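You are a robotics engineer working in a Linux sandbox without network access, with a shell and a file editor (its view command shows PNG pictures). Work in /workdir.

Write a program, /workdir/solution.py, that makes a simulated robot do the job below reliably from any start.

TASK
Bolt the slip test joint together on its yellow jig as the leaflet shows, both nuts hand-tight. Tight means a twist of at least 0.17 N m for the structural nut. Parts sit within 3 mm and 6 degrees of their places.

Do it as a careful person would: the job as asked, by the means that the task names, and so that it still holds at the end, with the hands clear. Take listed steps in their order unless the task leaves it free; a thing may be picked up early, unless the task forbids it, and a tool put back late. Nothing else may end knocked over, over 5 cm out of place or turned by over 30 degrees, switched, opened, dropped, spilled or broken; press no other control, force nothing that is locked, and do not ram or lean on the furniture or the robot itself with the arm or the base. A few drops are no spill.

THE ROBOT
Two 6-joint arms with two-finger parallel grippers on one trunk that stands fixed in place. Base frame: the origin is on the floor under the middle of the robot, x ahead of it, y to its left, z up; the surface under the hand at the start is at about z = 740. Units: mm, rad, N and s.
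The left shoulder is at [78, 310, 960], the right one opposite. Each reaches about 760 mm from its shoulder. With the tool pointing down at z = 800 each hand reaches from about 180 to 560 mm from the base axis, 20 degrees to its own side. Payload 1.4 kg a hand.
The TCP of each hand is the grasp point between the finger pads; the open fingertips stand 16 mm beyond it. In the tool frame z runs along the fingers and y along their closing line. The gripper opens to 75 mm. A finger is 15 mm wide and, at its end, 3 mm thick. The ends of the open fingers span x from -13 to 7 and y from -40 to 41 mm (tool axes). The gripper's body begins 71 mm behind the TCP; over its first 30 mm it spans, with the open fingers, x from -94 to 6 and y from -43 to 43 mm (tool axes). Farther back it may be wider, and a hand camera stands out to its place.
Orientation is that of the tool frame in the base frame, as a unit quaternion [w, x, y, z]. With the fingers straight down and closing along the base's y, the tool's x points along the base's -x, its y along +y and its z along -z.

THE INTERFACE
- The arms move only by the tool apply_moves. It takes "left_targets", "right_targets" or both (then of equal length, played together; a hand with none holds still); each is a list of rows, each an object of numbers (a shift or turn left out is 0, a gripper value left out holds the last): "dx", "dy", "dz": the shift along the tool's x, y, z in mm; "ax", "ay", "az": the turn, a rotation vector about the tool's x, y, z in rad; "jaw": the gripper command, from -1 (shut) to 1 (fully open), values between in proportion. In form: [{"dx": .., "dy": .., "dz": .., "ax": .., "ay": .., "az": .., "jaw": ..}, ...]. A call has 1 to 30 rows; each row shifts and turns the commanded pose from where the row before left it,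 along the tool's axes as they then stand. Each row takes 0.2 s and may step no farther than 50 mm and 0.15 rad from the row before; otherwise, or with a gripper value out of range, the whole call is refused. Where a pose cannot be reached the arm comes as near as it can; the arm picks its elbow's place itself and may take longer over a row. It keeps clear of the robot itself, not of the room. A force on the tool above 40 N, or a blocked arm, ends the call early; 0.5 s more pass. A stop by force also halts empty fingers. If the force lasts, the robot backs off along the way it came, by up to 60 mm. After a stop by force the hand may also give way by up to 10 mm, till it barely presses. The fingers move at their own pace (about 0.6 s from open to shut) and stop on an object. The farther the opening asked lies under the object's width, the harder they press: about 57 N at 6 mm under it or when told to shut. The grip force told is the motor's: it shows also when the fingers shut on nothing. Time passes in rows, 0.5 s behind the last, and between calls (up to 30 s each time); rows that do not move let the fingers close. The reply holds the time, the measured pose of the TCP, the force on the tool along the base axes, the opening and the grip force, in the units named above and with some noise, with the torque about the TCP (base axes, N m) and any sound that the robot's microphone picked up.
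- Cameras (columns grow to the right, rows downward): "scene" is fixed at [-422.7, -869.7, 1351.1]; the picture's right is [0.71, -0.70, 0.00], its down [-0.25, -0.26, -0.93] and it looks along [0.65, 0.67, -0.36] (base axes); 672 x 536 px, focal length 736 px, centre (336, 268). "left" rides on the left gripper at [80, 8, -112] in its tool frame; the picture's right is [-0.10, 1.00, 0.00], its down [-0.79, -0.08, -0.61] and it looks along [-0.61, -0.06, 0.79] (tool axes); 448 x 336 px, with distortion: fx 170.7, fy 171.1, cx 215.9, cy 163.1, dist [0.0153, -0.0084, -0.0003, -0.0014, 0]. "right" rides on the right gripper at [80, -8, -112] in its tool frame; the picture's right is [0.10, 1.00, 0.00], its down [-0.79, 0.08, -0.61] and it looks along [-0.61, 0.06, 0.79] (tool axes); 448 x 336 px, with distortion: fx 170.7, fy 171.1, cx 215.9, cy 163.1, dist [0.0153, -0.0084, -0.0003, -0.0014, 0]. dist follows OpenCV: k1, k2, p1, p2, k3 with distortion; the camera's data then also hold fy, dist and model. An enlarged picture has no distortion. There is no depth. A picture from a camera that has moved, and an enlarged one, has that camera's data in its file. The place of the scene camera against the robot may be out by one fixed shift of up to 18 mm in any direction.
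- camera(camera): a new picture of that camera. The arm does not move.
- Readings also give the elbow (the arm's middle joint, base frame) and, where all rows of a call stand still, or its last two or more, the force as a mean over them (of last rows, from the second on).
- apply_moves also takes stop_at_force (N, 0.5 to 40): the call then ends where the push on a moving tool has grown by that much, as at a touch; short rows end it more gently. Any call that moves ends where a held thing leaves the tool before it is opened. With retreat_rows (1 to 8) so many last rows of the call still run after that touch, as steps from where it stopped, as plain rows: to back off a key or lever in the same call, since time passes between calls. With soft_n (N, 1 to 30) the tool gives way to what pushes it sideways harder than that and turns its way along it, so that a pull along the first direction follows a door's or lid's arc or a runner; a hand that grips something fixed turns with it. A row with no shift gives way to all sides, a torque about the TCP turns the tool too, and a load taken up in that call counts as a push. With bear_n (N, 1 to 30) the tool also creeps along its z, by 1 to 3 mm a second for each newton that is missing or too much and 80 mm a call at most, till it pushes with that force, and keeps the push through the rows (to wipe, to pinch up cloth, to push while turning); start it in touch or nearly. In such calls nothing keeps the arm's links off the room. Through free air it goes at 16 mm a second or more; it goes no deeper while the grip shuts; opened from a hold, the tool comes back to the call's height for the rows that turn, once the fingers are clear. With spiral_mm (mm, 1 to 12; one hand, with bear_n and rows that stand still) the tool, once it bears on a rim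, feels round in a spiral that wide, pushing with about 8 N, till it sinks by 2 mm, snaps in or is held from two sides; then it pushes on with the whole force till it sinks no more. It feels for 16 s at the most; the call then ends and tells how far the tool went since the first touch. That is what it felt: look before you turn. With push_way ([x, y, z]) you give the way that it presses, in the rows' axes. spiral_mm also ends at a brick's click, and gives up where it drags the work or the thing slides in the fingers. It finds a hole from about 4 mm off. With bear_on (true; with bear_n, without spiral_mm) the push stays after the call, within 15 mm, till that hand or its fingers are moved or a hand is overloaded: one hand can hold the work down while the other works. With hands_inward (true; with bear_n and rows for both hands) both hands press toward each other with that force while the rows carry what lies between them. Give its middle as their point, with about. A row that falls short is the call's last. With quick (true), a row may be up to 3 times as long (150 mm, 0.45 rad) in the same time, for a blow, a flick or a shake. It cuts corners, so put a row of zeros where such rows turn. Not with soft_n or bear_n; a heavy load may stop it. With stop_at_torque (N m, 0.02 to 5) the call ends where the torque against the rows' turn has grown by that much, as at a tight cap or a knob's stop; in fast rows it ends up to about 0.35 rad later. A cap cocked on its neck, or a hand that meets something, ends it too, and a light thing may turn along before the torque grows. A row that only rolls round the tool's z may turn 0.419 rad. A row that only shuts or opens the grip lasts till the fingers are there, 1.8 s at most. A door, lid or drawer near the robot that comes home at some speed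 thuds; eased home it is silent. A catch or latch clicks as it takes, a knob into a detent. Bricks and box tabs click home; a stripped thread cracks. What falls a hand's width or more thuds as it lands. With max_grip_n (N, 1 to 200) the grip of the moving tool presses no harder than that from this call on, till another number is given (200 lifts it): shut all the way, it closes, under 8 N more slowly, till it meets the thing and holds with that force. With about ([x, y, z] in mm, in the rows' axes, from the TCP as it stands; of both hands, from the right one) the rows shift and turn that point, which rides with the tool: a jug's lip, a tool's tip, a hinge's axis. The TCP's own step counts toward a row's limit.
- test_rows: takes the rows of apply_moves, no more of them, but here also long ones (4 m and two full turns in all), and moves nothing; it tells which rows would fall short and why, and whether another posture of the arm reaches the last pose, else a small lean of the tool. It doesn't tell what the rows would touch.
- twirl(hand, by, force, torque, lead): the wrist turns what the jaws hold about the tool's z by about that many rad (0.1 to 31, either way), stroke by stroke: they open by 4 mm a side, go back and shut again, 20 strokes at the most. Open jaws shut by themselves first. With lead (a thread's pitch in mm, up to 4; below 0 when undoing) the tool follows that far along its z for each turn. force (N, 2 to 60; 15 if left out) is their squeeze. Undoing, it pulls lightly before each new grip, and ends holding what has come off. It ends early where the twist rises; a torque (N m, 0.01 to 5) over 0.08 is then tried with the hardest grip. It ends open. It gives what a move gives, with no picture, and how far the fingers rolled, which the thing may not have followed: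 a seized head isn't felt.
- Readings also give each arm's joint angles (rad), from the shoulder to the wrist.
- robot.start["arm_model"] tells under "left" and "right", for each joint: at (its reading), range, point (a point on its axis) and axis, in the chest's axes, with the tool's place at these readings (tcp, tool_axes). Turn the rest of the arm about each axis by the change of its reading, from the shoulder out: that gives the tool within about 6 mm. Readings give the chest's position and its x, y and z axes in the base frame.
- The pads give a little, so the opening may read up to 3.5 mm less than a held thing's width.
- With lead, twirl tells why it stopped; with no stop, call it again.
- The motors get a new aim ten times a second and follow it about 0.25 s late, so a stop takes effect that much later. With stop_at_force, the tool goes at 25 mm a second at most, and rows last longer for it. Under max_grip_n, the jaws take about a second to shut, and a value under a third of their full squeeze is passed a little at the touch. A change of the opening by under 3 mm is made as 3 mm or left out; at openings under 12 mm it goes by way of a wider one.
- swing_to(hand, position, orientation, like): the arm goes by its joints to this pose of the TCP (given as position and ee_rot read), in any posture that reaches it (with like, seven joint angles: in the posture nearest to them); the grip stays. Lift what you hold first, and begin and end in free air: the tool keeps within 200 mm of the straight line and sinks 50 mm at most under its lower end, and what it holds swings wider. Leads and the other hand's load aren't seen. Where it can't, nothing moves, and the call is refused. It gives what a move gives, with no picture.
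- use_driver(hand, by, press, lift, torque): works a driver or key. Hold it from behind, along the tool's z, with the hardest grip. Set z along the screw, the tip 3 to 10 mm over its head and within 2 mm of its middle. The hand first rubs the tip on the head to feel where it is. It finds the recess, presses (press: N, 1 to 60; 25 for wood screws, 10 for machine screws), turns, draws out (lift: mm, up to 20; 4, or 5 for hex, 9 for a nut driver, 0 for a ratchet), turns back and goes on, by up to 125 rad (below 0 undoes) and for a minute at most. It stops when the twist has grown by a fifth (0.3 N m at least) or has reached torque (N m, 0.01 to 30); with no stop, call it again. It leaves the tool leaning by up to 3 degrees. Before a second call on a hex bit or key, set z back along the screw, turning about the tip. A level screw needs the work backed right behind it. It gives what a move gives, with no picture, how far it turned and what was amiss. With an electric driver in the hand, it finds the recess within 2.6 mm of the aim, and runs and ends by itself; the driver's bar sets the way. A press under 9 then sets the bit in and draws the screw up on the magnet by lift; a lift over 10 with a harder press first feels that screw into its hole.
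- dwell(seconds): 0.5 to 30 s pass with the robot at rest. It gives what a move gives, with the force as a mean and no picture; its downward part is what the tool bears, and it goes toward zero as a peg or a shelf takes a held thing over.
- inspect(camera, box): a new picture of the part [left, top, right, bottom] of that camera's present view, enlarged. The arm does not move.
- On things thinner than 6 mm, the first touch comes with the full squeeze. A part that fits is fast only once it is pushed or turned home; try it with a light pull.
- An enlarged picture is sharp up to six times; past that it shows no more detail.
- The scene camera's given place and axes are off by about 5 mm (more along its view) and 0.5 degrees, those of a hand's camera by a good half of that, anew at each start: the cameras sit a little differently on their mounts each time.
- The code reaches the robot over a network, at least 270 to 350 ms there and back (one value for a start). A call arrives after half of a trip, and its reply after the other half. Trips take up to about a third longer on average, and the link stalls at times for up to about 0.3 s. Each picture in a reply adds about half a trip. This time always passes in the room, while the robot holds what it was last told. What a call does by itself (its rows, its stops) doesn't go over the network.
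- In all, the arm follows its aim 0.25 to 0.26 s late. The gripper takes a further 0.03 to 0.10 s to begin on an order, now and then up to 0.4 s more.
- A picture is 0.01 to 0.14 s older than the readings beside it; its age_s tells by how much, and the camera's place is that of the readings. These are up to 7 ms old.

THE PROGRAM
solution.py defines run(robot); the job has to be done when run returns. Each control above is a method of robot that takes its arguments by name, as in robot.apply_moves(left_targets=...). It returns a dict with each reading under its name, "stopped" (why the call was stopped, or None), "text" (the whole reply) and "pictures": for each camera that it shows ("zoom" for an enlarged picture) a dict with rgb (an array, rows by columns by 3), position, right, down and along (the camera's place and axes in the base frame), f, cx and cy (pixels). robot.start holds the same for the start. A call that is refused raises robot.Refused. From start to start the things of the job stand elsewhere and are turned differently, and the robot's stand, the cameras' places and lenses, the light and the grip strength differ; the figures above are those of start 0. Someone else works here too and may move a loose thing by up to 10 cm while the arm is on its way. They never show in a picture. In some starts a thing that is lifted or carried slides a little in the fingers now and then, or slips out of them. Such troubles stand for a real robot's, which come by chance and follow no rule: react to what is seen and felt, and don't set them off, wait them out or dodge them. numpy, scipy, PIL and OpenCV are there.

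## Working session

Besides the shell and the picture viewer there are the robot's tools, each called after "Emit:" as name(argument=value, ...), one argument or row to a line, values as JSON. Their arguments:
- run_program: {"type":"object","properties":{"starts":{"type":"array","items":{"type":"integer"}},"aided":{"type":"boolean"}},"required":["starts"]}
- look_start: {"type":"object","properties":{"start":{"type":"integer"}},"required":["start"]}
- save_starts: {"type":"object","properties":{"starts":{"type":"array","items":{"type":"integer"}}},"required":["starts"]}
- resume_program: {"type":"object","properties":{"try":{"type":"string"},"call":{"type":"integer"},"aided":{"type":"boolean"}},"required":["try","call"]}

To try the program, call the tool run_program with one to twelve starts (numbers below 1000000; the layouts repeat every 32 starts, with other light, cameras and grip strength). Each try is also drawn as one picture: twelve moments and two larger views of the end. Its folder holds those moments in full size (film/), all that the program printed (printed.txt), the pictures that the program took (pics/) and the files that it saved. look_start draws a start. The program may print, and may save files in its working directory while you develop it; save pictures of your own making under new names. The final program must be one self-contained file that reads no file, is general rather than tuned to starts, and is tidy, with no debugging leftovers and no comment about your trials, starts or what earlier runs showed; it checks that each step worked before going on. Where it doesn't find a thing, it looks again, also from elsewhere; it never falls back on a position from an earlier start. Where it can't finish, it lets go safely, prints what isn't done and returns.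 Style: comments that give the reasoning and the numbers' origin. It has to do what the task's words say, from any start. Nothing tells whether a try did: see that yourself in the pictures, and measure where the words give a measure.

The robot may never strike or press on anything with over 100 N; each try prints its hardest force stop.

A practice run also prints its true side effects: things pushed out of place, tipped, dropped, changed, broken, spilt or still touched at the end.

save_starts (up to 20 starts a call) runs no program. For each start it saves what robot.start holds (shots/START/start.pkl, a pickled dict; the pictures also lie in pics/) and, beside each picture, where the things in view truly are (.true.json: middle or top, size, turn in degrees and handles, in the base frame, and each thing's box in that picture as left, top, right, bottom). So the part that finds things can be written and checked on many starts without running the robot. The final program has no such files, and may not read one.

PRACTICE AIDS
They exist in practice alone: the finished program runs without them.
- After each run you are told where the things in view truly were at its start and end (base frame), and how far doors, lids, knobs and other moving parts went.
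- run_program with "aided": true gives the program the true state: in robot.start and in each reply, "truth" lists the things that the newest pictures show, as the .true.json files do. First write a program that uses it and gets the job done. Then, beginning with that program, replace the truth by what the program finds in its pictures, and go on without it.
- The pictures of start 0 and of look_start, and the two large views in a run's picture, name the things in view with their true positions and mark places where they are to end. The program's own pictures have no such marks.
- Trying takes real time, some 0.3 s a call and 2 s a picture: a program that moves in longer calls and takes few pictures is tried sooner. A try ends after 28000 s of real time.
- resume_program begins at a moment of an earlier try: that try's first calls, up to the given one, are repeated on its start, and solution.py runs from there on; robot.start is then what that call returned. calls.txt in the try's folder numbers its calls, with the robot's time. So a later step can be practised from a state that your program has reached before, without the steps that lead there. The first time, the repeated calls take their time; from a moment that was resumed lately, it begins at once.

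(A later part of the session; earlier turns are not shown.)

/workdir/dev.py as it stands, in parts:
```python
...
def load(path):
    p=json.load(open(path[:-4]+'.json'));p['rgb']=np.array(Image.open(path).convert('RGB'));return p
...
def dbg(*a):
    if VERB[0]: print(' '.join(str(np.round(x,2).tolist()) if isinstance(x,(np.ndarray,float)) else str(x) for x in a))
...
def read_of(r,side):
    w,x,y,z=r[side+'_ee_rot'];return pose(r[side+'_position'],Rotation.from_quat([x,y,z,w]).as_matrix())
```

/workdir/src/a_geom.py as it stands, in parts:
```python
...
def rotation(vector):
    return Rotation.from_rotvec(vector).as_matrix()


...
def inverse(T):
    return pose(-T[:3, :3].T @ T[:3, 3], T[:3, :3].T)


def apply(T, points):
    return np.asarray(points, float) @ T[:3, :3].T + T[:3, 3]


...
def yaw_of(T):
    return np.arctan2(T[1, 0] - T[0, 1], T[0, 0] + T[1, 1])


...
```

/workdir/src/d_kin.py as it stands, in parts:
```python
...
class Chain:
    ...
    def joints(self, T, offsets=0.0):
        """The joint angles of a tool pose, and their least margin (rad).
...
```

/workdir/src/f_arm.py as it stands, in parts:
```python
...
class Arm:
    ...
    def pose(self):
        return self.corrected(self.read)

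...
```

```bash
cd /workdir; cat dev.py | head -60; cat > t72.py <<'EOF'
from dev import *
import pickle,sys
log=pickle.load(open('runs/018_start281/rec.pkl','rb'))
ch=Chain(log[0][2],'right')
for i in range(417,445):
    name,kw,r=log[i]
    if 'right_position' not in r: continue
    w,x,y,z=r['right_ee_rot'];T=pose(r['right_position'],Rotation.from_quat([x,y,z,w]).as_matrix())
    q,m=ch.joints(T)
    print(i,name,len(kw.get('right_targets',[])),np.round(T[:3,3],1),'q',np.round(q,2),'m %.2f'%m,'rd',np.round(r['right_joint angles'],2),'F',r['right_contact_force'],r['right_gripper_width'],(r['stopped'] or '')[:30])
print(ch.limits)
EOF
python t72.py
```

```text
import json,glob,pickle,os,sys,time
from PIL import Image
for _f in sorted(glob.glob('/workdir/src/[a-z]_*.py')): exec(compile(open(_f).read(),_f,'exec'))
np.set_printoptions(suppress=True,linewidth=200,precision=2)
def load(path):
    p=json.load(open(path[:-4]+'.json'));p['rgb']=np.array(Image.open(path).convert('RGB'));return p
def draw(view,bodies,cover=(),s=2,col=(255,0,255),img=None,limit=1500):
    if img is None: img=cv2.resize(view.rgb,None,fx=s,fy=s,interpolation=cv2.INTER_CUBIC)
    c=Contour(view,bodies,cover,limit)
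    if len(c):
        for u in view.pixels(c.points)[0]: cv2.circle(img,(int(((u[0]+.5)*s-.5)*16),int(((u[1]+.5)*s-.5)*16)),10,col,-1,cv2.LINE_AA,4)
    return img
def sheet(imgs,cols,out='v/a.png'):
    h=max(i.shape[0] for i in imgs);w=max(i.shape[1] for i in imgs);rows=(len(imgs)+cols-1)//cols
    M=np.zeros((h*rows,w*cols,3),np.uint8)
    for k,i in enumerate(imgs): M[k//cols*h:k//cols*h+i.shape[0],k%cols*w:k%cols*w+i.shape[1]]=i
    Image.fromarray(M).save('/workdir/'+out)
VERB=[False]
def dbg(*a):
    if VERB[0]: print(' '.join(str(np.round(x,2).tolist()) if isinstance(x,(np.ndarray,float)) else str(x) for x in a))
def deg6(v): return np.round(np.asarray(v)/[1,1,1,DEG,DEG,DEG],1)
def chi(r): H,P,s,C=r.lesson;return float(np.sqrt(s@np.linalg.solve(P,s)))
def run_log(d):
    """the calls of a try; picture calls get r['file']"""
    L=pickle.load(open(d+'/rec.pkl','rb'));fs=[f for f in sorted(glob.glob(d+'/pics/*.png'),key=lambda f:int(os.path.basename(f).split('_')[0])) if '/000_' not in f]
    pc=[r for n,kw,r in L[1:] if n in('camera','inspect')]
    for r,f in zip(pc,fs[len(fs)-len(pc):]): r['file']=f
    return L
def read_of(r,side):
    w,x,y,z=r[side+'_ee_rot'];return pose(r[side+'_position'],Rotation.from_quat([x,y,z,w]).as_matrix())
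417 apply_moves 20 [538.4  50.  837.2] q [-0.8   1.05  1.    0.56  0.72 -1.09] m 0.69 rd [0.8  1.05 0.   1.   0.56 2.42 1.09] F [-5.7, -9.0, 0.4] 23.0 
418 apply_moves 1 [538.6  50.9 837.5] q [-0.8   1.05  0.99  0.57  0.72 -1.09] m 0.69 rd [0.8  1.05 0.   0.99 0.57 2.42 1.09] F [-6.1, -6.6, 1.2] 44.1 
419 apply_moves 18 [548.2  29.5 830.8] q [-0.4   1.1   0.96  0.56  2.52  1.  ] m 0.59 rd [ 0.4   1.1   0.    0.96  0.56  0.62 -1.  ] F [-10.0, -1.8, 0.9] 44.1 
421 apply_moves 1 [548.7  32.5 832.1] q [-0.4   1.11  0.93  0.58  2.52  1.01] m 0.53 rd [ 0.4   1.11  0.    0.93  0.58  0.62 -1.01] F [2.9, 0.8, 1.5] 44.1 
422 apply_moves 1 [547.5  33.  832.3] q [-0.4   1.11  0.93  0.59  2.53  1.02] m 0.53 rd [ 0.4   1.11  0.    0.94  0.59  0.61 -1.02] F [7.5, 1.9, 1.0] 23.0 
423 apply_moves 20 [535.6  50.7 835.6] q [-0.81  1.01  1.13  0.4   0.69 -1.03] m 0.65 rd [0.81 1.   0.   1.13 0.4  2.45 1.03] F [-5.7, -6.6, 0.1] 23.0 
424 apply_moves 1 [536.5  50.6 836.5] q [-0.81  1.01  1.12  0.41  0.68 -1.04] m 0.65 rd [0.81 1.01 0.   1.12 0.41 2.46 1.03] F [-4.4, -7.0, 0.8] 44.1 
425 apply_moves 18 [547.6  30.4 831.7] q [-0.4   1.11  0.93  0.6   2.53  1.03] m 0.53 rd [ 0.4   1.11  0.    0.93  0.6   0.61 -1.03] F [-11.4, -3.0, 1.0] 44.1 
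427 apply_moves 2 [561.5  38.1 844.5] q [-0.39  1.29  0.53  0.9   2.59  1.23] m 0.02 rd [ 0.39  1.3   0.    0.52  0.91  0.56 -1.23] F [-9.0, -3.1, 8.1] 44.1 
428 apply_moves 1 [566.3  42.6 839.8] q [-0.37  1.32  0.56  0.8   2.71  1.27] m 0.03 rd [ 0.38  1.32  0.    0.55  0.81  0.43 -1.28] F [12.4, 3.4, -0.2] 26.5 stopped in row 1 (right hand):
429 apply_moves 1 [566.1  43.  841.1] q [-0.37  1.33  0.53  0.82  2.72  1.29] m 0.02 rd [ 0.38  1.32  0.    0.56  0.81  0.43 -1.29] F [-31.6, -7.3, -5.4] 41.0 
430 apply_moves 8 [565.1  42.1 839.3] q [-0.37  1.33  0.54  0.82  2.72  1.29] m 0.02 rd [ 0.37  1.32  0.    0.56  0.82  0.42 -1.29] F [12.3, 3.3, -3.1] 41.0 stopped in row 2 (right hand):
431 apply_moves 1 [564.8  42.4 840.1] q [-0.37  1.32  0.57  0.8   2.72  1.29] m 0.03 rd [ 0.37  1.31  0.    0.58  0.8   0.42 -1.29] F [11.3, 3.6, -2.6] 55.0 
432 apply_moves 8 [555.8  33.5 820. ] q [-0.37  1.34  0.57  0.88  2.72  1.38] m 0.03 rd [ 0.37  1.34  0.    0.57  0.88  0.42 -1.38] F [9.8, 1.5, -3.3] 55.0 stopped in row 4 (right hand):
433 apply_moves 1 [556.6  34.1 824. ] q [-0.37  1.33  0.59  0.86  2.72  1.38] m 0.04 rd [ 0.37  1.33  0.    0.58  0.87  0.42 -1.38] F [9.5, 1.7, -1.7] 68.6 
434 apply_moves 8 [548.8  26.5 818.8] q [-0.36  1.35  0.55  0.96  2.72  1.44] m 0.02 rd [ 0.36  1.35  0.    0.56  0.96  0.42 -1.44] F [-0.6, 0.6, -1.8] 68.6 stopped in row 5 (right hand):
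435 apply_moves 1 [550.7  26.8 823.2] q [-0.36  1.34  0.55  0.96  2.73  1.44] m 0.02 rd [ 0.36  1.34  0.    0.56  0.96  0.42 -1.44] F [4.2, 1.2, -0.9] 74.9 
436 apply_moves 8 [548.3  24.5 824. ] q [-0.36  1.33  0.57  0.97  2.72  1.45] m 0.03 rd [ 0.36  1.33  0.    0.56  0.98  0.42 -1.45] F [12.3, 2.3, -2.5] 74.9 stopped in row 3 (right hand):
437 apply_moves 8 [481.5  -2.3 748.3] q [-0.34  1.62  0.3   1.47  2.78  1.71] m 0.00 rd [ 0.34  1.7   0.    0.16  1.54  0.36 -1.7 ] F [4.8, -4.2, -4.0] 74.9 stopped in row 4 (right hand):
438 apply_moves 8 [492.4  -2.8 780. ] q [-0.33  1.55  0.32  1.49  2.78  1.73] m 0.00 rd [ 0.33  1.57  0.    0.28  1.51  0.36 -1.73] F [-1.7, -1.8, 2.9] 74.9 stopped in row 5 (right hand):
439 apply_moves 8 [509.6  -0.4 799.4] q [-0.32  1.48  0.38  1.4   2.78  1.74] m 0.00 rd [ 0.32  1.47  0.    0.39  1.4   0.36 -1.74] F [-9.6, 3.0, 0.4] 74.9 
440 apply_moves 8 [540.6   1.7 824.1] q [-0.29  1.36  0.59  1.14  2.89  1.83] m 0.03 rd [ 0.29  1.37  0.    0.58  1.15  0.25 -1.83] F [2.1, 0.3, -0.8] 74.9 stopped in row 4 (right hand):
441 apply_moves 8 [551.7  -0.4 826.8] q [-0.28  1.37  0.57  1.12  2.89  1.9 ] m 0.03 rd [ 0.28  1.37  0.    0.57  1.12  0.25 -1.89] F [-13.1, -1.3, -2.4] 74.9 stopped in row 5 (right hand):
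442 apply_moves 8 [550.2  -2.3 820.4] q [-0.28  1.39  0.54  1.15  2.89  1.91] m 0.02 rd [ 0.28  1.39  0.    0.55  1.14  0.25 -1.91] F [-7.9, 0.0, -4.3] 74.9 stopped in row 3 (right hand):
443 apply_moves 8 [548.1  -5.5 810.4] q [-0.27  1.41  0.54  1.18  2.89  2.  ] m 0.02 rd [ 0.27  1.41  0.    0.56  1.17  0.25 -2.  ] F [-12.6, -0.8, 0.5] 74.9 stopped in row 4 (right hand):
444 apply_moves 8 [546.   -6.3 804.2] q [-0.27  1.42  0.55  1.17  2.89  2.  ] m 0.02 rd [ 0.27  1.42  0.    0.55  1.18  0.25 -2.  ] F [2.4, 0.0, -1.8] 74.9 stopped in row 3 (right hand):
[[-2.58  3.02]
 [-1.54  2.06]
 [ 0.03  3.05]
 [-1.54  1.54]
 [ 0.03  3.11]
 [-2.06  2.06]]
```

```bash
cd /workdir; cat > t72.py <<'EOF'
from dev import *
import pickle,sys
log=pickle.load(open('runs/018_start281/rec.pkl','rb'))
ch=Chain(log[0][2],'right')
aim=read_of(log[0][2],'right')
for i in range(1,445):
    name,kw,r=log[i]
    if 'right_targets' not in kw: continue
    for row in kw['right_targets']:
        aim=aim@pose([row[k] for k in('dx','dy','dz')],rotation([row[k] for k in('ax','ay','az')]))
        if i in(427,430,432,437): print('    row',aim[:3,3],ch.joints(aim))
    T=read_of(r,'right')
    if i>=419 and i<=438: print(i,'aim',aim[:3,3],ch.joints(aim)[0],'read',T[:3,3],ch.joints(T)[0],r['time_s'])
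    if r['stopped'] or any('out of reach' in k for k in r): aim=T
for i in (427,428,430,437): print(log[i][2]['text'][:700],'\n')
EOF
python t72.py
```

```text
419 aim [547.87  30.06 831.5 ] [-0.4   1.11  0.95  0.58  2.52  1.02] read [548.2  29.5 830.8] [-0.4   1.1   0.96  0.56  2.52  1.  ] 904.6
421 aim [546.41  32.52 831.46] [-0.4   1.11  0.94  0.58  2.53  1.02] read [548.7  32.5 832.1] [-0.4   1.11  0.93  0.58  2.52  1.01] 907.7
422 aim [546.41  32.52 831.46] [-0.4   1.11  0.94  0.58  2.53  1.02] read [547.5  33.  832.3] [-0.4   1.11  0.93  0.59  2.53  1.02] 909.6
423 aim [536.69  49.12 834.9 ] [-0.81  1.02  1.11  0.42  0.68 -1.04] read [535.6  50.7 835.6] [-0.81  1.01  1.13  0.4   0.69 -1.03] 914.8
424 aim [536.69  49.12 834.9 ] [-0.81  1.02  1.11  0.42  0.68 -1.04] read [536.5  50.6 836.5] [-0.81  1.01  1.12  0.41  0.68 -1.04] 916.3
425 aim [547.65  30.67 831.42] [-0.4   1.12  0.91  0.62  2.53  1.04] read [547.6  30.4 831.7] [-0.4   1.11  0.93  0.6   2.53  1.03] 921.4
    row [549.27  30.33 829.38] (array([-0.4 ,  1.2 ,  0.75,  0.78,  2.55,  1.13]), np.float64(0.15618109011583928))
    row [550.72  31.15 827.27] (array([-0.39,  1.34,  0.47,  1.  ,  2.57,  1.23]), np.float64(0.006250590258175905))
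427 aim [550.72  31.15 827.27] [-0.39  1.34  0.47  1.    2.57  1.23] read [561.5  38.1 844.5] [-0.39  1.29  0.53  0.9   2.59  1.23] 924.9
428 aim [550.72  31.15 827.27] [-0.39  1.34  0.47  1.    2.57  1.23] read [566.3  42.6 839.8] [-0.37  1.32  0.56  0.8   2.71  1.27] 927.7
429 aim [566.3  42.6 839.8] [-0.37  1.32  0.56  0.8   2.71  1.27] read [566.1  43.  841.1] [-0.37  1.33  0.53  0.82  2.72  1.29] 929.1
    row [566.92  41.41 843.1 ] (array([-0.37,  1.33,  0.54,  0.83,  2.71,  1.28]), np.float64(0.017793343885780584))
    row [566.41  41.52 850.58] (array([-0.37,  1.35,  0.46,  0.89,  2.72,  1.3 ]), np.float64(0.0056876757727177705))
    row [566.63  38.72 861.03] (array([-0.37,  1.42,  0.27,  1.04,  2.72,  1.33]), np.float64(1.0759612339390955e-06))
    row [568.25  31.27 870.06] (array([-0.35,  1.41,  0.24,  1.1 ,  2.73,  1.36]), np.float64(0.0))
    row [569.91  23.92 879.18] (array([-0.34,  1.4 ,  0.24,  1.15,  2.73,  1.39]), np.float64(0.0))
    row [571.58  16.56 888.28] (array([-0.33,  1.38,  0.24,  1.2 ,  2.73,  1.42]), np.float64(0.0))
    row [572.69  11.65 894.35] (array([-0.32,  1.37,  0.24,  1.23,  2.73,  1.45]), np.float64(0.0))
    row [573.24   9.19 897.38] (array([-0.31,  1.36,  0.24,  1.25,  2.74,  1.46]), np.float64(0.0))
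430 aim [573.24   9.19 897.38] [-0.31  1.36  0.24  1.25  2.74  1.46] read [565.1  42.1 839.3] [-0.37  1.33  0.54  0.82  2.72  1.29] 930.8
431 aim [565.1  42.1 839.3] [-0.37  1.33  0.54  0.82  2.72  1.29] read [564.8  42.4 840.1] [-0.37  1.32  0.57  0.8   2.72  1.29] 932.4
    row [565.7   40.89 842.55] (array([-0.37,  1.33,  0.52,  0.84,  2.72,  1.3 ]), np.float64(0.015290510934911863))
    row [565.22  40.91 850.17] (array([-0.37,  1.34,  0.48,  0.89,  2.72,  1.31]), np.float64(0.007601936120427663))
    row [565.51  37.53 860.49] (array([-0.36,  1.36,  0.38,  0.98,  2.73,  1.33]), np.float64(0.001006489994552369))
    row [567.13  30.16 869.35] (array([-0.35,  1.42,  0.24,  1.1 ,  2.73,  1.36]), np.float64(0.0))
    row [568.73  22.93 878.32] (array([-0.34,  1.4 ,  0.24,  1.15,  2.73,  1.39]), np.float64(0.0))
    row [570.38  15.68 887.28] (array([-0.33,  1.38,  0.24,  1.2 ,  2.73,  1.42]), np.float64(0.0))
    row [571.47  10.84 893.24] (array([-0.32,  1.37,  0.24,  1.23,  2.74,  1.45]), np.float64(0.0))
    row [572.01   8.41 896.22] (array([-0.31,  1.36,  0.24,  1.25,  2.74,  1.46]), np.float64(0.0))
432 aim [572.01   8.41 896.22] [-0.31  1.36  0.24  1.25  2.74  1.46] read [555.8  33.5 820. ] [-0.37  1.34  0.57  0.88  2.72  1.38] 935.1
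433 aim [555.8  33.5 820. ] [-0.37  1.34  0.57  0.88  2.72  1.38] read [556.6  34.1 824. ] [-0.37  1.33  0.59  0.86  2.72  1.38] 936.5
434 aim [564.53   0.58 880.27] [-0.31  1.38  0.24  1.32  2.73  1.55] read [548.8  26.5 818.8] [-0.36  1.35  0.55  0.96  2.72  1.44] 939.0
435 aim [548.8  26.5 818.8] [-0.36  1.35  0.55  0.96  2.72  1.44] read [550.7  26.8 823.2] [-0.36  1.34  0.55  0.96  2.73  1.44] 940.4
436 aim [559.16  -6.33 879.17] [-0.3   1.38  0.24  1.4   2.73  1.62] read [548.3  24.5 824. ] [-0.36  1.33  0.57  0.97  2.72  1.45] 942.4
    row [548.85  23.53 827.34] (array([-0.35,  1.34,  0.54,  1.  ,  2.72,  1.46]), np.float64(0.01970799011050537))
    row [548.25  23.61 834.81] (array([-0.35,  1.35,  0.48,  1.06,  2.72,  1.47]), np.float64(0.008366072895291496))
    row [549.01  19.92 844.72] (array([-0.35,  1.39,  0.36,  1.17,  2.73,  1.49]), np.float64(0.0004385559556914481))
    row [550.93  12.88 853.66] (array([-0.33,  1.43,  0.24,  1.27,  2.73,  1.53]), np.float64(0.0))
    row [552.88   5.83 862.57] (array([-0.32,  1.41,  0.24,  1.32,  2.73,  1.56]), np.float64(0.0))
    row [554.87  -1.26 871.43] (array([-0.31,  1.4 ,  0.24,  1.37,  2.73,  1.59]), np.float64(0.0))
    row [556.19  -6.   877.34] (array([-0.3 ,  1.39,  0.24,  1.4 ,  2.73,  1.61]), np.float64(0.0))
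    row [556.85  -8.37 880.3 ] (array([-0.29,  1.38,  0.24,  1.42,  2.73,  1.63]), np.float64(0.0))
437 aim [556.85  -8.37 880.3 ] [-0.29  1.38  0.24  1.42  2.73  1.63] read [481.5  -2.3 748.3] [-0.34  1.62  0.3   1.47  2.78  1.71] 947.7
438 aim [495.71 -34.66 804.34] [-0.27  1.55  0.24  1.78  2.75  1.89] read [492.4  -2.8 780. ] [-0.33  1.55  0.32  1.49  2.78  1.73] 950.4
time_s: 924.9
left_position: [268.3, 452.5, 1001.4]
left_ee_rot: [0.023, -0.003, 1.0, -0.004]
left_contact_force: [0.2, 0.2, 0.4]
left_torque: [-0.01, 0.01, 0.01]
left_gripper_width: 74.9
left_gripper_force: 0.1
left_joint angles: [-0.562, 0.058, 0.0, 1.674, 1.375, 1.539, -0.555]
left_elbow: [90.2, 319.1, 1224.0]
right_position: [561.5, 38.1, 844.5]
right_ee_rot: [-0.36, 0.69, -0.514, -0.361]
right_contact_force: [-9.0, -3.1, 8.1]
right_torque: [0.01, 0.0, -0.14]
right_gripper_width: 44.1
right_gripper_force: 0.4
right_joint angles: [0.394, 1.299, 0.0, 0.517, 0.908, 0.555, -1.232]
right_elbow: [313.0, -195.1, 1031.1]
right joints allow a turn about the tool's z of: [0.0, -0.698]
chest positi 

time_s: 927.7
left_position: [268.3, 452.4, 1001.4]
left_ee_rot: [0.023, -0.003, 1.0, -0.004]
left_contact_force: [0.5, 0.3, 0.6]
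left_mean force: [0.14, 0.08, -0.06]
left_torque: [-0.01, -0.02, -0.02]
left_gripper_width: 74.9
left_gripper_force: 0.1
left_joint angles: [-0.562, 0.058, 0.0, 1.674, 1.375, 1.539, -0.555]
left_elbow: [90.2, 319.1, 1224.0]
right_position: [566.3, 42.6, 839.8]
right_ee_rot: [-0.402, 0.685, -0.466, -0.39]
right_contact_force: [12.4, 3.4, -0.2]
right_mean force: [-4.51, -5.06, 18.38]
right_torque: [-0.16, 0.08, 0.01]
right_gripper_width: 26.5
right_gripper_force: 11.5
right_joint angles: [0.375, 1.325, 0.0, 0.55, 0.81, 0.429, -1.278]
right_elbow: [316.9, -199.0, 102 

time_s: 930.8
left_position: [268.3, 452.3, 1001.4]
left_ee_rot: [0.023, -0.003, 1.0, -0.004]
left_contact_force: [0.5, 0.4, 0.8]
left_torque: [-0.02, 0.04, 0.0]
left_gripper_width: 74.9
left_gripper_force: 0.2
left_joint angles: [-0.562, 0.058, 0.0, 1.676, 1.375, 1.539, -0.555]
left_elbow: [90.2, 319.1, 1224.0]
right_position: [565.1, 42.1, 839.3]
right_ee_rot: [-0.401, 0.687, -0.463, -0.392]
right_contact_force: [12.3, 3.3, -3.1]
right_torque: [-0.02, 0.11, 0.0]
right_gripper_width: 41.0
right_gripper_force: 0.0
right_joint angles: [0.374, 1.323, 0.0, 0.555, 0.815, 0.424, -1.29]
right_elbow: [316.9, -199.0, 1025.0]
right joints allow a turn about the tool's z of: [0.175, -0.698]
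chest posi 

time_s: 947.7
left_position: [268.3, 452.3, 1001.4]
left_ee_rot: [0.023, -0.003, 1.0, -0.004]
left_contact_force: [1.0, 0.9, 0.0]
left_torque: [-0.01, 0.01, 0.01]
left_gripper_width: 74.9
left_gripper_force: 0.2
left_joint angles: [-0.562, 0.058, 0.0, 1.676, 1.375, 1.539, -0.555]
left_elbow: [90.2, 319.1, 1224.0]
right_position: [481.5, -2.3, 748.3]
right_ee_rot: [-0.277, 0.658, -0.486, -0.504]
right_contact_force: [4.8, -4.2, -4.0]
right_torque: [-0.06, 0.06, -0.03]
right_gripper_width: 74.9
right_gripper_force: 0.0
right_joint angles: [0.339, 1.695, 0.0, 0.157, 1.543, 0.358, -1.705]
right_elbow: [325.9, -206.1, 926.8]
right hand out of reach, approached as far as the arm can: row 4 (row 4: 
```

```bash
cd /workdir; cat tail_drop.py; for s in 265 268; do grep -v "measure\|regrip\|back, miss" runs/018_start$s/dbg.txt | grep -B9 -A14 "PROBE" | cut -c1-190 | head -52; echo ======; done
```

```text
# ---- lets parts fall on purpose, to practise the recovery; then probes the nuts (development only)
_RNG=None;_DROPPED=set();_send=Arm.send;_take=Worker.take;_lower=Job.lower;_PLAN={}
def _take2(job,move):
    global _RNG
    if _RNG is None: _RNG=np.random.default_rng(int(abs(_R.start['left_position'][0]*1000+_R.start['right_position'][1]*77)))
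    n=len(job.fitted);_PLAN.clear();_PLAN['n']=n
    if n not in _DROPPED and _RNG.random()<.33: _PLAN.update(way=_RNG.uniform(50,105))
    _take(job,move)
def _lower2(job,arm,seat):
    _PLAN.pop('way',None)
    if len(job.fitted) not in _DROPPED and _RNG.random()<.12: _PLAN.update(z=(job.target(seat)@inverse(arm.in_hand))[2,3]+seat.rise+_RNG.uniform(10,26),xy=job.target(seat)[:2,3])
    try: _lower(job,arm,seat)
    finally: _PLAN.pop('z',None)
def _send2(arm,aims,opening=None,**o):
    k=None
    if arm.held and opening is None:
        P=np.array([arm.aim[:3,3]]+[a[:3,3] for a in aims])
        if 'way' in _PLAN:
            s=np.cumsum(np.linalg.norm(np.diff(P,axis=0),axis=1))
            if s[-1]>_PLAN['way']: k=int(np.argmax(s>_PLAN['way']))
            else: _PLAN['way']-=s[-1]
        elif 'z' in _PLAN and P[-1,2]<_PLAN['z'] and np.linalg.norm(P[0,:2]-_PLAN['xy'])<30: k=0
    if k is None: return _send(arm,aims,opening,**o)
    _DROPPED.add(_PLAN['n']);_PLAN.pop('way',None);over=_PLAN.pop('z',None)
    if k>1: _send(arm,aims[:k-1])
    _send(arm,aims[max(k-1,0):k+1],min(arm.opening+25,75));_send(arm,[arm.aim]*2);_send(arm,[arm.aim],0)
    dbg('DROPPED',arm.held.name,arm.pose[:3,3],'over' if over else '');raise Halted('dropped')
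Worker.take=_take2;Arm.send=_send2;Job.lower=_lower2
_run_down=Job.run_down
def _run_down2(job,seat):
    if seat is not SEATS[-1]: return _run_down(job,seat)
    rise=job.rise
    def probe(arm):
        if np.linalg.norm(arm.pose[:3,3]-job.fitted[seat].middle)>25 or job.nut_height(seat)>1.8: return rise(arm)
        job.look_at_nut(arm,seat);arm.set_opening(0);start,axis,before=arm.wanted,job.target(seat)[:3,3],arm.pose
        for a in (0,1,2,3,4,5,6,7,8,10,12,14,17,20):
            T=arm.aim_for(turned(start,a*DEG,axis));arm.send([T,T,T])
            dbg('PROBE',a,'hand %.1f'%(yaw_of(arm.pose@inverse(before))/DEG),'twist %.2f'%(arm.torque+np.cross(arm.pose[:3,3]-axis,arm.force)/1000)[2])
        arm.set_opening(44);job.look_at_nut(arm,seat);rise(arm)
    job.rise=probe
    try: _run_down(job,seat)
    finally: job.rise=rise
Job.run_down=_run_down2
580 1362.5   stroke 120.0 miss [0.4, -0.3, -0.7, -0.4, 0.1, -1.1] F [-5.4, -5.6, 1.3] M [0.05, 0.01, 0.08]
581 1364.1   turned -119.42 False
583 1369.1   nut True [0.01, 0.03, 0.8] lean 0.13 yaw -150.53 TRUE [550, -30, 803] y121 t0 TRUE [550, 0, 762] y-90 t0
584 1371.8   shut 23.0 [0.7, 0.9, -1.2, 0.1, 0.1, -1.8] F [-8.8, -1.6, 2.3] M [-0.1, -0.11, 0.0]
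588 1392.9   turned -116.49 True
590 1397.7   nut True [-0.25, 0.02, 0.28] lean 0.41 yaw 95.8 TRUE [550, -30, 803] y5 t0 TRUE [550, 0, 762] y-90 t0
591 1401.4   shut 23.0 [1.4, 0.3, 2.2, -0.7, -0.1, 1.8] F [8.6, 1.4, 1.6] M [-0.13, 0.2, 0.08]
593 1404.4   turned -0.9 True
594 1404.4   nut True [-0.13, -0.01, 0.21] lean 0.88 yaw 93.39 TRUE [550, -30, 803] y4 t0 TRUE [550, 0, 762] y-90 t0
596 1408.9 PROBE 0 hand 0.0 twist 0.12
597 1410.5 PROBE 1 hand 0.5 twist -0.10
598 1412.2 PROBE 2 hand 1.2 twist -0.18
599 1413.8 PROBE 3 hand 2.1 twist -0.19
600 1415.4 PROBE 4 hand 3.1 twist -0.19
601 1417.0 PROBE 5 hand 4.3 twist -0.12
602 1418.7 PROBE 6 hand 5.3 twist -0.19
603 1420.3 PROBE 7 hand 6.3 twist -0.18
604 1422.0 PROBE 8 hand 7.3 twist -0.09
605 1423.6 PROBE 10 hand 9.6 twist 0.05
606 1425.2 PROBE 12 hand 10.1 twist -0.09
607 1426.8 PROBE 14 hand 10.2 twist 0.04
608 1428.5 PROBE 17 hand 10.4 twist -0.06
609 1430.1 PROBE 20 hand 10.4 twist -0.02
611 1431.6   nut True [-0.31, -0.05, 0.07] lean 1.19 yaw 93.73 TRUE [550, -30, 803] y13 t0 TRUE [550, 0, 762] y-90 t0
613 1437.0   nut True [-0.13, -0.07, 0.09] lean 1.05 yaw 94.08 TRUE [550, -30, 803] y13 t0 TRUE [550, 0, 762] y-90 t0
613 1437.0  travel right [270.0, -450.0, 1000.0] [0, 0, 0, 0, 100, 100]
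614 1445.7 end; real 3245 s, cpu 300 s
======
640 1538.9   stroke 60.0 miss [1.0, -1.3, -0.8, -0.6, -0.6, -1.5] F [-9.2, 1.5, -0.5] M [-0.04, -0.17, 0.29]
641 1540.8   turned -58.65 False
643 1544.1   nut True [-0.04, -0.13, -0.27] lean 0.41 yaw 42.11 TRUE [550, 20, 803] y-48 t0 TRUE [550, 50, 762] y-90 t0
645 1548.2   shut 23.2 [1.4, -0.4, -0.1, -0.2, -0.3, 0.1] F [0.9, -0.1, 2.0] M [0.11, 0.25, -0.03]
647 1551.5   turned -0.87 True
649 1553.1   nut True [-0.07, -0.16, -0.18] lean 0.86 yaw 41.43 TRUE [550, 20, 803] y-49 t0 TRUE [550, 50, 762] y-90 t0
650 1555.8   shut 23.2 [-0.9, -1.0, -0.2, -0.1, 0.1, -0.3] F [-5.6, 3.0, 2.8] M [-0.2, -0.14, -0.1]
652 1559.2   turned -2.16 True
653 1559.2   nut True [0.01, 0.03, -0.1] lean 0.72 yaw 39.45 TRUE [550, 20, 803] y-51 t0 TRUE [550, 50, 762] y-90 t0
655 1563.6 PROBE 0 hand 0.0 twist -0.08
656 1565.3 PROBE 1 hand 0.4 twist -0.25
657 1567.0 PROBE 2 hand 1.6 twist -0.22
658 1568.6 PROBE 3 hand 2.5 twist -0.23
659 1570.3 PROBE 4 hand 3.3 twist -0.24
660 1571.9 PROBE 5 hand 4.5 twist -0.18
661 1574.4 PROBE 6 hand 5.6 twist -0.19
662 1576.0 PROBE 7 hand 6.6 twist -0.23
663 1577.7 PROBE 8 hand 7.4 twist -0.19
664 1579.3 PROBE 10 hand 9.7 twist -0.19
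665 1581.0 PROBE 12 hand 11.6 twist -0.16
666 1582.7 PROBE 14 hand 13.8 twist -0.14
667 1584.3 PROBE 17 hand 16.8 twist -0.13
668 1586.0 PROBE 20 hand 19.9 twist -0.14
670 1587.9   nut True [-0.04, 0.15, -0.21] lean 1.26 yaw 39.76 TRUE [550, 20, 803] y-31 t0 TRUE [550, 50, 762] y-90 t0
672 1591.9   nut False [-0.03, 0.31, -0.22] lean 1.25 yaw 39.79 TRUE [550, 20, 803] y-31 t0 TRUE [550, 50, 762] y-90 t0
672 1591.9  travel left [270.0, 450.0, 1000.0] [0, 0, 0, 0, 0, 100]
673 1599.7 end; real 3462 s, cpu 292 s
======
```

```bash
cd /workdir; cat > t73.py <<'EOF'
from dev import *
import pickle,sys,re
for d in sorted(glob.glob('runs/01[568]_start*')):
    if not os.path.exists(d+'/rec.pkl'): continue
    log=pickle.load(open(d+'/rec.pkl','rb'))
    ck=[int(l.split()[0]) for l in open(d+'/dbg.txt') if 'CHECKPOINT 1' in l and l.split()[-1] in('10','11')]
    if len(ck)<2: continue
    jig=[t for n,k,r in log for t in r.get('truth',[]) if 'jig' in t['name']][-1]['centre']
    for lo,hi,dy in((ck[0],ck[1],30),(ck[1],len(log),-30)):
        out=[];cum=0;prev={}
        for i in range(lo,hi):
            n,kw,r=log[i]
            if n!='apply_moves': continue
            side='right' if 'right_targets' in kw else 'left'
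            T=read_of(r,side)
            if 'stop_at_torque' in kw:
                cum+=np.degrees(yaw_of(T@inverse(prev[side])))
                tip=apply(T,[0,0,8])
                tw=r[side+'_torque'][2]
                out.append((cum,tw,bool(r['stopped']),i))
                last=r
            prev[side]=T
        if out:
            base=np.median([o[1] for o in out[:-4]])
            print(d[5:],dy,'base %.2f'%base,' '.join('%d:%.2f%s'%(o[0]-out[-1][0],o[1],'*'*o[2]) for o in out[-8:]))
print(last['stopped'])
EOF
python t73.py
```

```text
015_start194 30 base 0.09 475:0.09 355:0.09 236:0.08 117:0.10 68:0.14 18:0.15 0:-0.08* 0:-0.07*
015_start194 -30 base 0.08 296:0.07 177:0.12 128:0.06 77:0.09 57:0.08 10:0.32 0:0.05* 0:0.10*
015_start195 30 base 0.08 190:0.07 138:0.08 119:0.12 70:0.10 18:0.15 1:0.24 0:-0.03* 0:-0.27*
015_start195 -30 base 0.07 228:0.08 177:0.08 172:0.11 123:0.06 73:0.11 38:0.09 2:-0.12* 0:-0.06*
015_start207 30 base 0.08 227:0.04 179:0.05 128:0.05 123:0.10 74:0.14 49:0.09 4:0.02* 0:0.03*
015_start207 -30 base 0.09 235:0.12 184:0.11 165:0.09 116:0.09 64:0.12 46:0.15 1:-0.01* 0:-0.01*
015_start219 30 base 0.07 189:0.08 138:0.05 119:0.00 69:0.14 19:0.11 1:0.22 0:0.06* 0:-0.04*
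015_start219 -30 base 0.07 235:0.09 186:0.13 134:0.10 116:0.07 67:0.13 16:0.11 0:0.13* 0:0.05*
015_start221 30 base 0.08 225:0.00 176:0.10 126:0.23 106:0.19 57:0.09 7:0.17 1:-0.06* 0:-0.02*
015_start221 -30 base 0.08 231:0.11 182:0.13 130:0.09 111:0.07 62:0.13 11:0.32 1:-0.05* 0:0.18*
015_start223 30 base 0.08 298:0.05 178:0.06 129:0.10 78:0.10 59:0.08 10:0.28 0:0.01* 0:-0.12*
015_start223 -30 base 0.07 234:0.03 186:0.12 135:0.10 130:0.08 81:0.13 30:0.14 0:0.05* 0:-0.08*
016_start224 30 base 0.08 296:0.10 176:0.05 128:0.14 77:0.07 56:0.15 7:0.44 0:-0.06* 0:0.05*
016_start224 -30 base 0.07 251:0.07 177:0.15 128:0.11 77:0.10 58:0.11 10:0.25 0:0.09* 0:0.01*
016_start225 30 base 0.08 231:0.14 179:0.12 161:0.08 112:0.11 60:0.13 41:0.07 1:-0.09* 0:-0.07*
016_start225 -30 base 0.10 193:0.08 142:0.10 123:0.08 74:0.14 23:0.22 4:0.26 2:-0.07* 0:-0.03*
016_start226 30 base 0.09 196:0.10 177:0.13 128:0.10 76:0.08 58:0.06 10:0.25 0:0.09* 0:0.04*
016_start226 -30 base 0.09 230:0.08 179:0.10 160:0.14 111:0.10 60:0.09 41:0.04 1:0.06* 0:-0.05*
016_start229 30 base 0.07 239:0.08 190:0.11 139:0.11 119:0.07 70:0.13 20:0.09 0:0.02* 0:-0.08*
016_start229 -30 base 0.08 177:0.13 126:0.11 107:0.08 58:0.11 8:0.28 4:0.42 2:-0.08* 0:-0.13*
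016_start240 30 base 0.09 227:0.12 178:0.11 127:0.09 108:0.06 59:0.08 9:0.25 0:0.17* 0:0.02*
016_start240 -30 base 0.09 471:0.05 351:0.06 232:0.08 112:0.08 63:0.06 12:0.18 0:-0.08* 0:0.05*
016_start246 30 base 0.08 227:0.07 179:0.05 127:0.10 107:0.11 59:0.09 9:0.39 0:0.11* 0:0.07*
016_start246 -30 base 0.10 191:0.10 139:0.13 120:0.05 71:0.11 20:0.24 2:0.57 0:0.25* 0:-0.17*
016_start248 30 base 0.07 201:0.05 182:0.07 133:0.11 81:0.05 63:0.12 14:0.25 0:-0.02* 0:-0.01*
016_start248 -30 base 0.08 236:0.08 185:0.10 166:0.06 117:0.10 65:0.13 46:0.07 1:-0.03* 0:-0.11*
018_start264 30 base 0.07 229:0.04 180:0.09 128:0.07 109:0.07 60:0.12 9:0.29 0:0.02* 0:0.07*
018_start264 -30 base 0.09 197:0.12 178:0.05 129:0.07 78:0.12 58:0.12 10:0.27 0:0.02* 0:0.04*
018_start265 30 base 0.08 233:0.04 184:0.10 132:0.12 113:0.07 64:0.15 13:0.15 0:0.08* 0:0.08*
018_start265 -30 base 0.09 474:0.10 354:0.10 235:0.08 116:0.08 68:0.14 17:0.14 0:0.07* 0:0.07*
018_start268 30 base 0.07 230:0.12 179:0.10 159:0.03 110:0.10 58:0.10 40:0.15 1:0.02* 0:0.02*
018_start268 -30 base 0.08 131:0.09 120:0.02 71:0.10 61:0.07 13:0.14 2:0.29 2:-0.06* 0:-0.12*
018_start276 30 base 0.08 230:0.10 179:0.07 158:0.10 110:0.10 59:0.07 38:0.12 2:-0.06* 0:0.01*
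018_start276 -30 base 0.09 196:0.12 184:0.12 136:0.11 110:0.09 63:0.19 12:0.20 0:0.12* 0:0.00*
018_start286 30 base 0.07 236:0.09 187:0.13 136:0.06 116:0.10 67:0.10 16:0.14 0:-0.05* 0:-0.03*
018_start286 -30 base 0.07 237:0.11 117:0.10 68:0.10 17:0.19 6:0.09* 5:0.18* 0:0.15* 0:-0.20*
stopped in row 3 (right hand): the torque grew by the amount asked; the commanded pose is now the measured one
```

```bash
cd /workdir; cat > t74.py <<'EOF'
from dev import *
import pickle,sys,re
for d in sorted(glob.glob('runs/01[568]_start*')):
    if not os.path.exists(d+'/rec.pkl'): continue
    log=pickle.load(open(d+'/rec.pkl','rb'));out=[]
    ch={s:Chain(log[0][2],s) for s in('left','right')};aim={s:read_of(log[0][2],s) for s in ch}
    for i,(name,kw,r) in enumerate(log):
        for s in ch:
            if s+'_targets' not in kw: continue
            A=[]
            for row in kw[s+'_targets']:
                aim[s]=aim[s]@pose([row[k] for k in('dx','dy','dz')],rotation([row[k] for k in('ax','ay','az')]));A.append(aim[s])
            q=ch[s].joints(np.array(A))[0][:,2];T=read_of(r,s);bad=r['stopped'] or any('out of reach' in k for k in r)
            if q.min()<0.68: out.append('%d%s:%.2f/%.2f/%d%s'%(i,s[0],q.min(),q[-1],np.linalg.norm(T[:3,3]-aim[s][:3,3]),'!'*bool(bad)))
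            if bad: aim[s]=T
    if out: print(d[5:],len(out),' '.join(out[:12]))
EOF
python t74.py
```

```text
015_start208 4 89r:0.59/0.59/3 91r:0.56/0.56/3 93r:0.56/0.56/2 94r:0.56/1.01/8
015_start219 3 54r:0.67/0.67/3 56r:0.67/0.67/2 57r:0.67/1.06/9
015_start221 1 203l:0.63/0.63/11
016_start224 1 176r:0.64/0.64/10
016_start225 4 619l:0.24/0.24/3 620l:0.24/0.24/1 621l:0.24/1.73/8! 622l:0.67/0.67/1
016_start240 5 52r:0.59/0.59/1 54r:0.58/0.58/2 56r:0.58/0.58/1 57r:0.58/1.02/10 226l:0.67/0.67/10
016_start251 8 69r:0.24/0.24/71! 70r:0.25/1.08/6 73r:0.24/0.24/10 76r:0.24/0.24/6 77r:0.24/0.88/7 113r:0.66/0.66/4 115r:0.66/0.66/3 116r:0.67/1.06/11
018_start264 8 681r:0.55/0.55/3 682r:0.24/0.24/7 683r:0.24/0.24/7 684r:0.24/0.24/6 685r:0.24/0.24/6 686r:0.24/0.24/5 688r:0.24/0.24/9 690r:0.24/1.64/72
018_start265 9 604r:0.65/0.65/0 605r:0.46/0.46/1 606r:0.24/0.24/0 607r:0.24/0.24/1 608r:0.24/0.24/2 609r:0.24/0.24/2 610r:0.24/0.24/4 612r:0.24/0.24/9 614r:0.24/1.65/72
018_start276 1 289l:0.63/0.63/12
018_start281 24 427r:0.47/0.47/21 428r:0.47/0.47/23! 429r:0.56/0.56/1 430r:0.24/0.24/67! 431r:0.54/0.54/0 432r:0.24/0.24/81! 433r:0.57/0.57/4 434r:0.24/0.24/68! 435r:0.55/0.55/4 436r:0.24/0.24/64! 437r:0.24/0.24/152! 438r:0.24/0.24/40!
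018_start286 22 626r:0.49/0.49/2 627r:0.24/0.24/4 628r:0.24/0.24/4 629r:0.24/0.24/3 630r:0.24/0.24/4! 631r:0.35/0.35/3 632r:0.24/0.24/55! 649r:0.64/0.64/0 650r:0.57/0.57/0 651r:0.50/0.50/1 652r:0.38/0.38/4 653r:0.24/0.24/4
```

```bash
cd /workdir; grep -v "measure" runs/016_start225/dbg.txt | awk '$1>=606 && $1<=640' | cut -c1-170; grep -h "back, miss" runs/01[568]_start*/dbg.txt | sed 's/.*\[//; s/\]//' | python -c "
import sys,numpy as np
A=np.array([[float(v) for v in l.split(',')] for l in sys.stdin]);print(len(A));print(np.percentile(np.abs(A),[50,90,99,100],axis=0).round(1))"; grep -h "  shut .* M " runs/01[568]_start*/dbg.txt | sed 's/.*shut //; s/ F .*//; s/\[//; s/\]//; s/,//g' | python -c "
import sys,numpy as np
A=np.array([[float(v) for v in l.split()] for l in sys.stdin]);print(len(A));print(np.percentile(np.abs(A),[0,50,90,99,100],axis=0).round(1))"
```

```text
607 1401.9   stroke 120.0 miss [-1.2, -0.5, 2.3, -0.2, 0.1, -0.6] F [-9.5, 0.3, -0.1] M [-0.01, 0.0, 0.08]
608 1404.0   turned -119.37 False
608 1404.0  regrip left 31/53 cost 5.11 120.0
610 1408.9   nut True [-0.12, 0.1, 0.6] lean 1.01 yaw -149.22 TRUE [550, 20, 803] y-60 t0 TRUE [550, 50, 762] y-90 t0
610 1408.9   back, miss [-2.0, -0.3, -0.7, 0.3, -0.3, -0.9]
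612 1412.7   shut 26.1 [-0.5, -1.0, 3.2, -0.0, -0.1, -0.3] F [4.0, -4.2, -0.6] M [0.1, 0.02, 0.04]
615 1434.2   stroke 120.0 miss [-1.4, -0.5, 3.8, -0.9, -0.4, -1.5] F [-4.8, -3.3, 0.4] M [0.15, 0.05, 0.26]
616 1435.9   turned -118.71 False
616 1435.9  regrip left 32/57 cost 5.21 120.0
618 1440.8   nut True [-0.11, 0.16, 0.14] lean 0.96 yaw 104.61 TRUE [550, 20, 803] y-164 t0 TRUE [550, 50, 762] y-90 t0
618 1440.8   back, miss [1.7, -1.8, 3.1, -0.2, -0.2, 12.3]
620 1445.7   shut 22.9 [0.0, -1.6, -1.2, -0.4, 0.0, 1.8] F [-4.4, 3.0, 2.2] M [-0.14, -0.16, -0.06]
622 1449.6   turned -2.53 True
622 1449.6  regrip left -17/56 cost 7.7 75.0
624 1453.0   nut True [-0.02, -0.02, 0.16] lean 0.6 yaw 100.14 TRUE [550, 20, 803] y-170 t0 TRUE [550, 50, 762] y-90 t0
624 1453.0   back, miss [-4.7, 3.5, -4.3, 0.9, 1.8, -2.5]
626 1456.6   shut 22.9 [-3.0, 1.0, -3.0, 0.5, 1.0, -0.0] F [0.2, -1.4, -0.2] M [-0.02, -0.13, 0.03]
628 1459.7   turned -2.3 True
630 1462.4   nut True [0.0, 0.0, -0.06] lean 0.75 yaw 99.61 TRUE [550, 20, 803] y-172 t0 TRUE [550, 50, 762] y-90 t0
630 1462.4  travel left [270.0, 450.0, 1000.0] [0, 0, 0, 0, 0, 100]
631 1470.1 end; real 3270 s, cpu 284 s
743
[[ 0.5  0.5  1.2  0.1  0.1  0.6]
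 [ 1.4  1.3  2.5  0.3  0.4  2. ]
 [ 3.   2.7  3.9  0.6  0.6  3.4]
 [ 6.   5.2  5.   0.9  1.8 12.3]]
757
[[22.8  0.   0.   0.   0.   0.   0. ]
 [22.9  0.7  0.5  1.1  0.1  0.1  0.5]
 [23.2  1.5  1.1  2.4  0.4  0.4  1.8]
 [23.3  2.2  1.9  3.6  0.6  0.6  3. ]
 [26.6  3.3  2.7  4.6  0.9  1.   3.5]]
```

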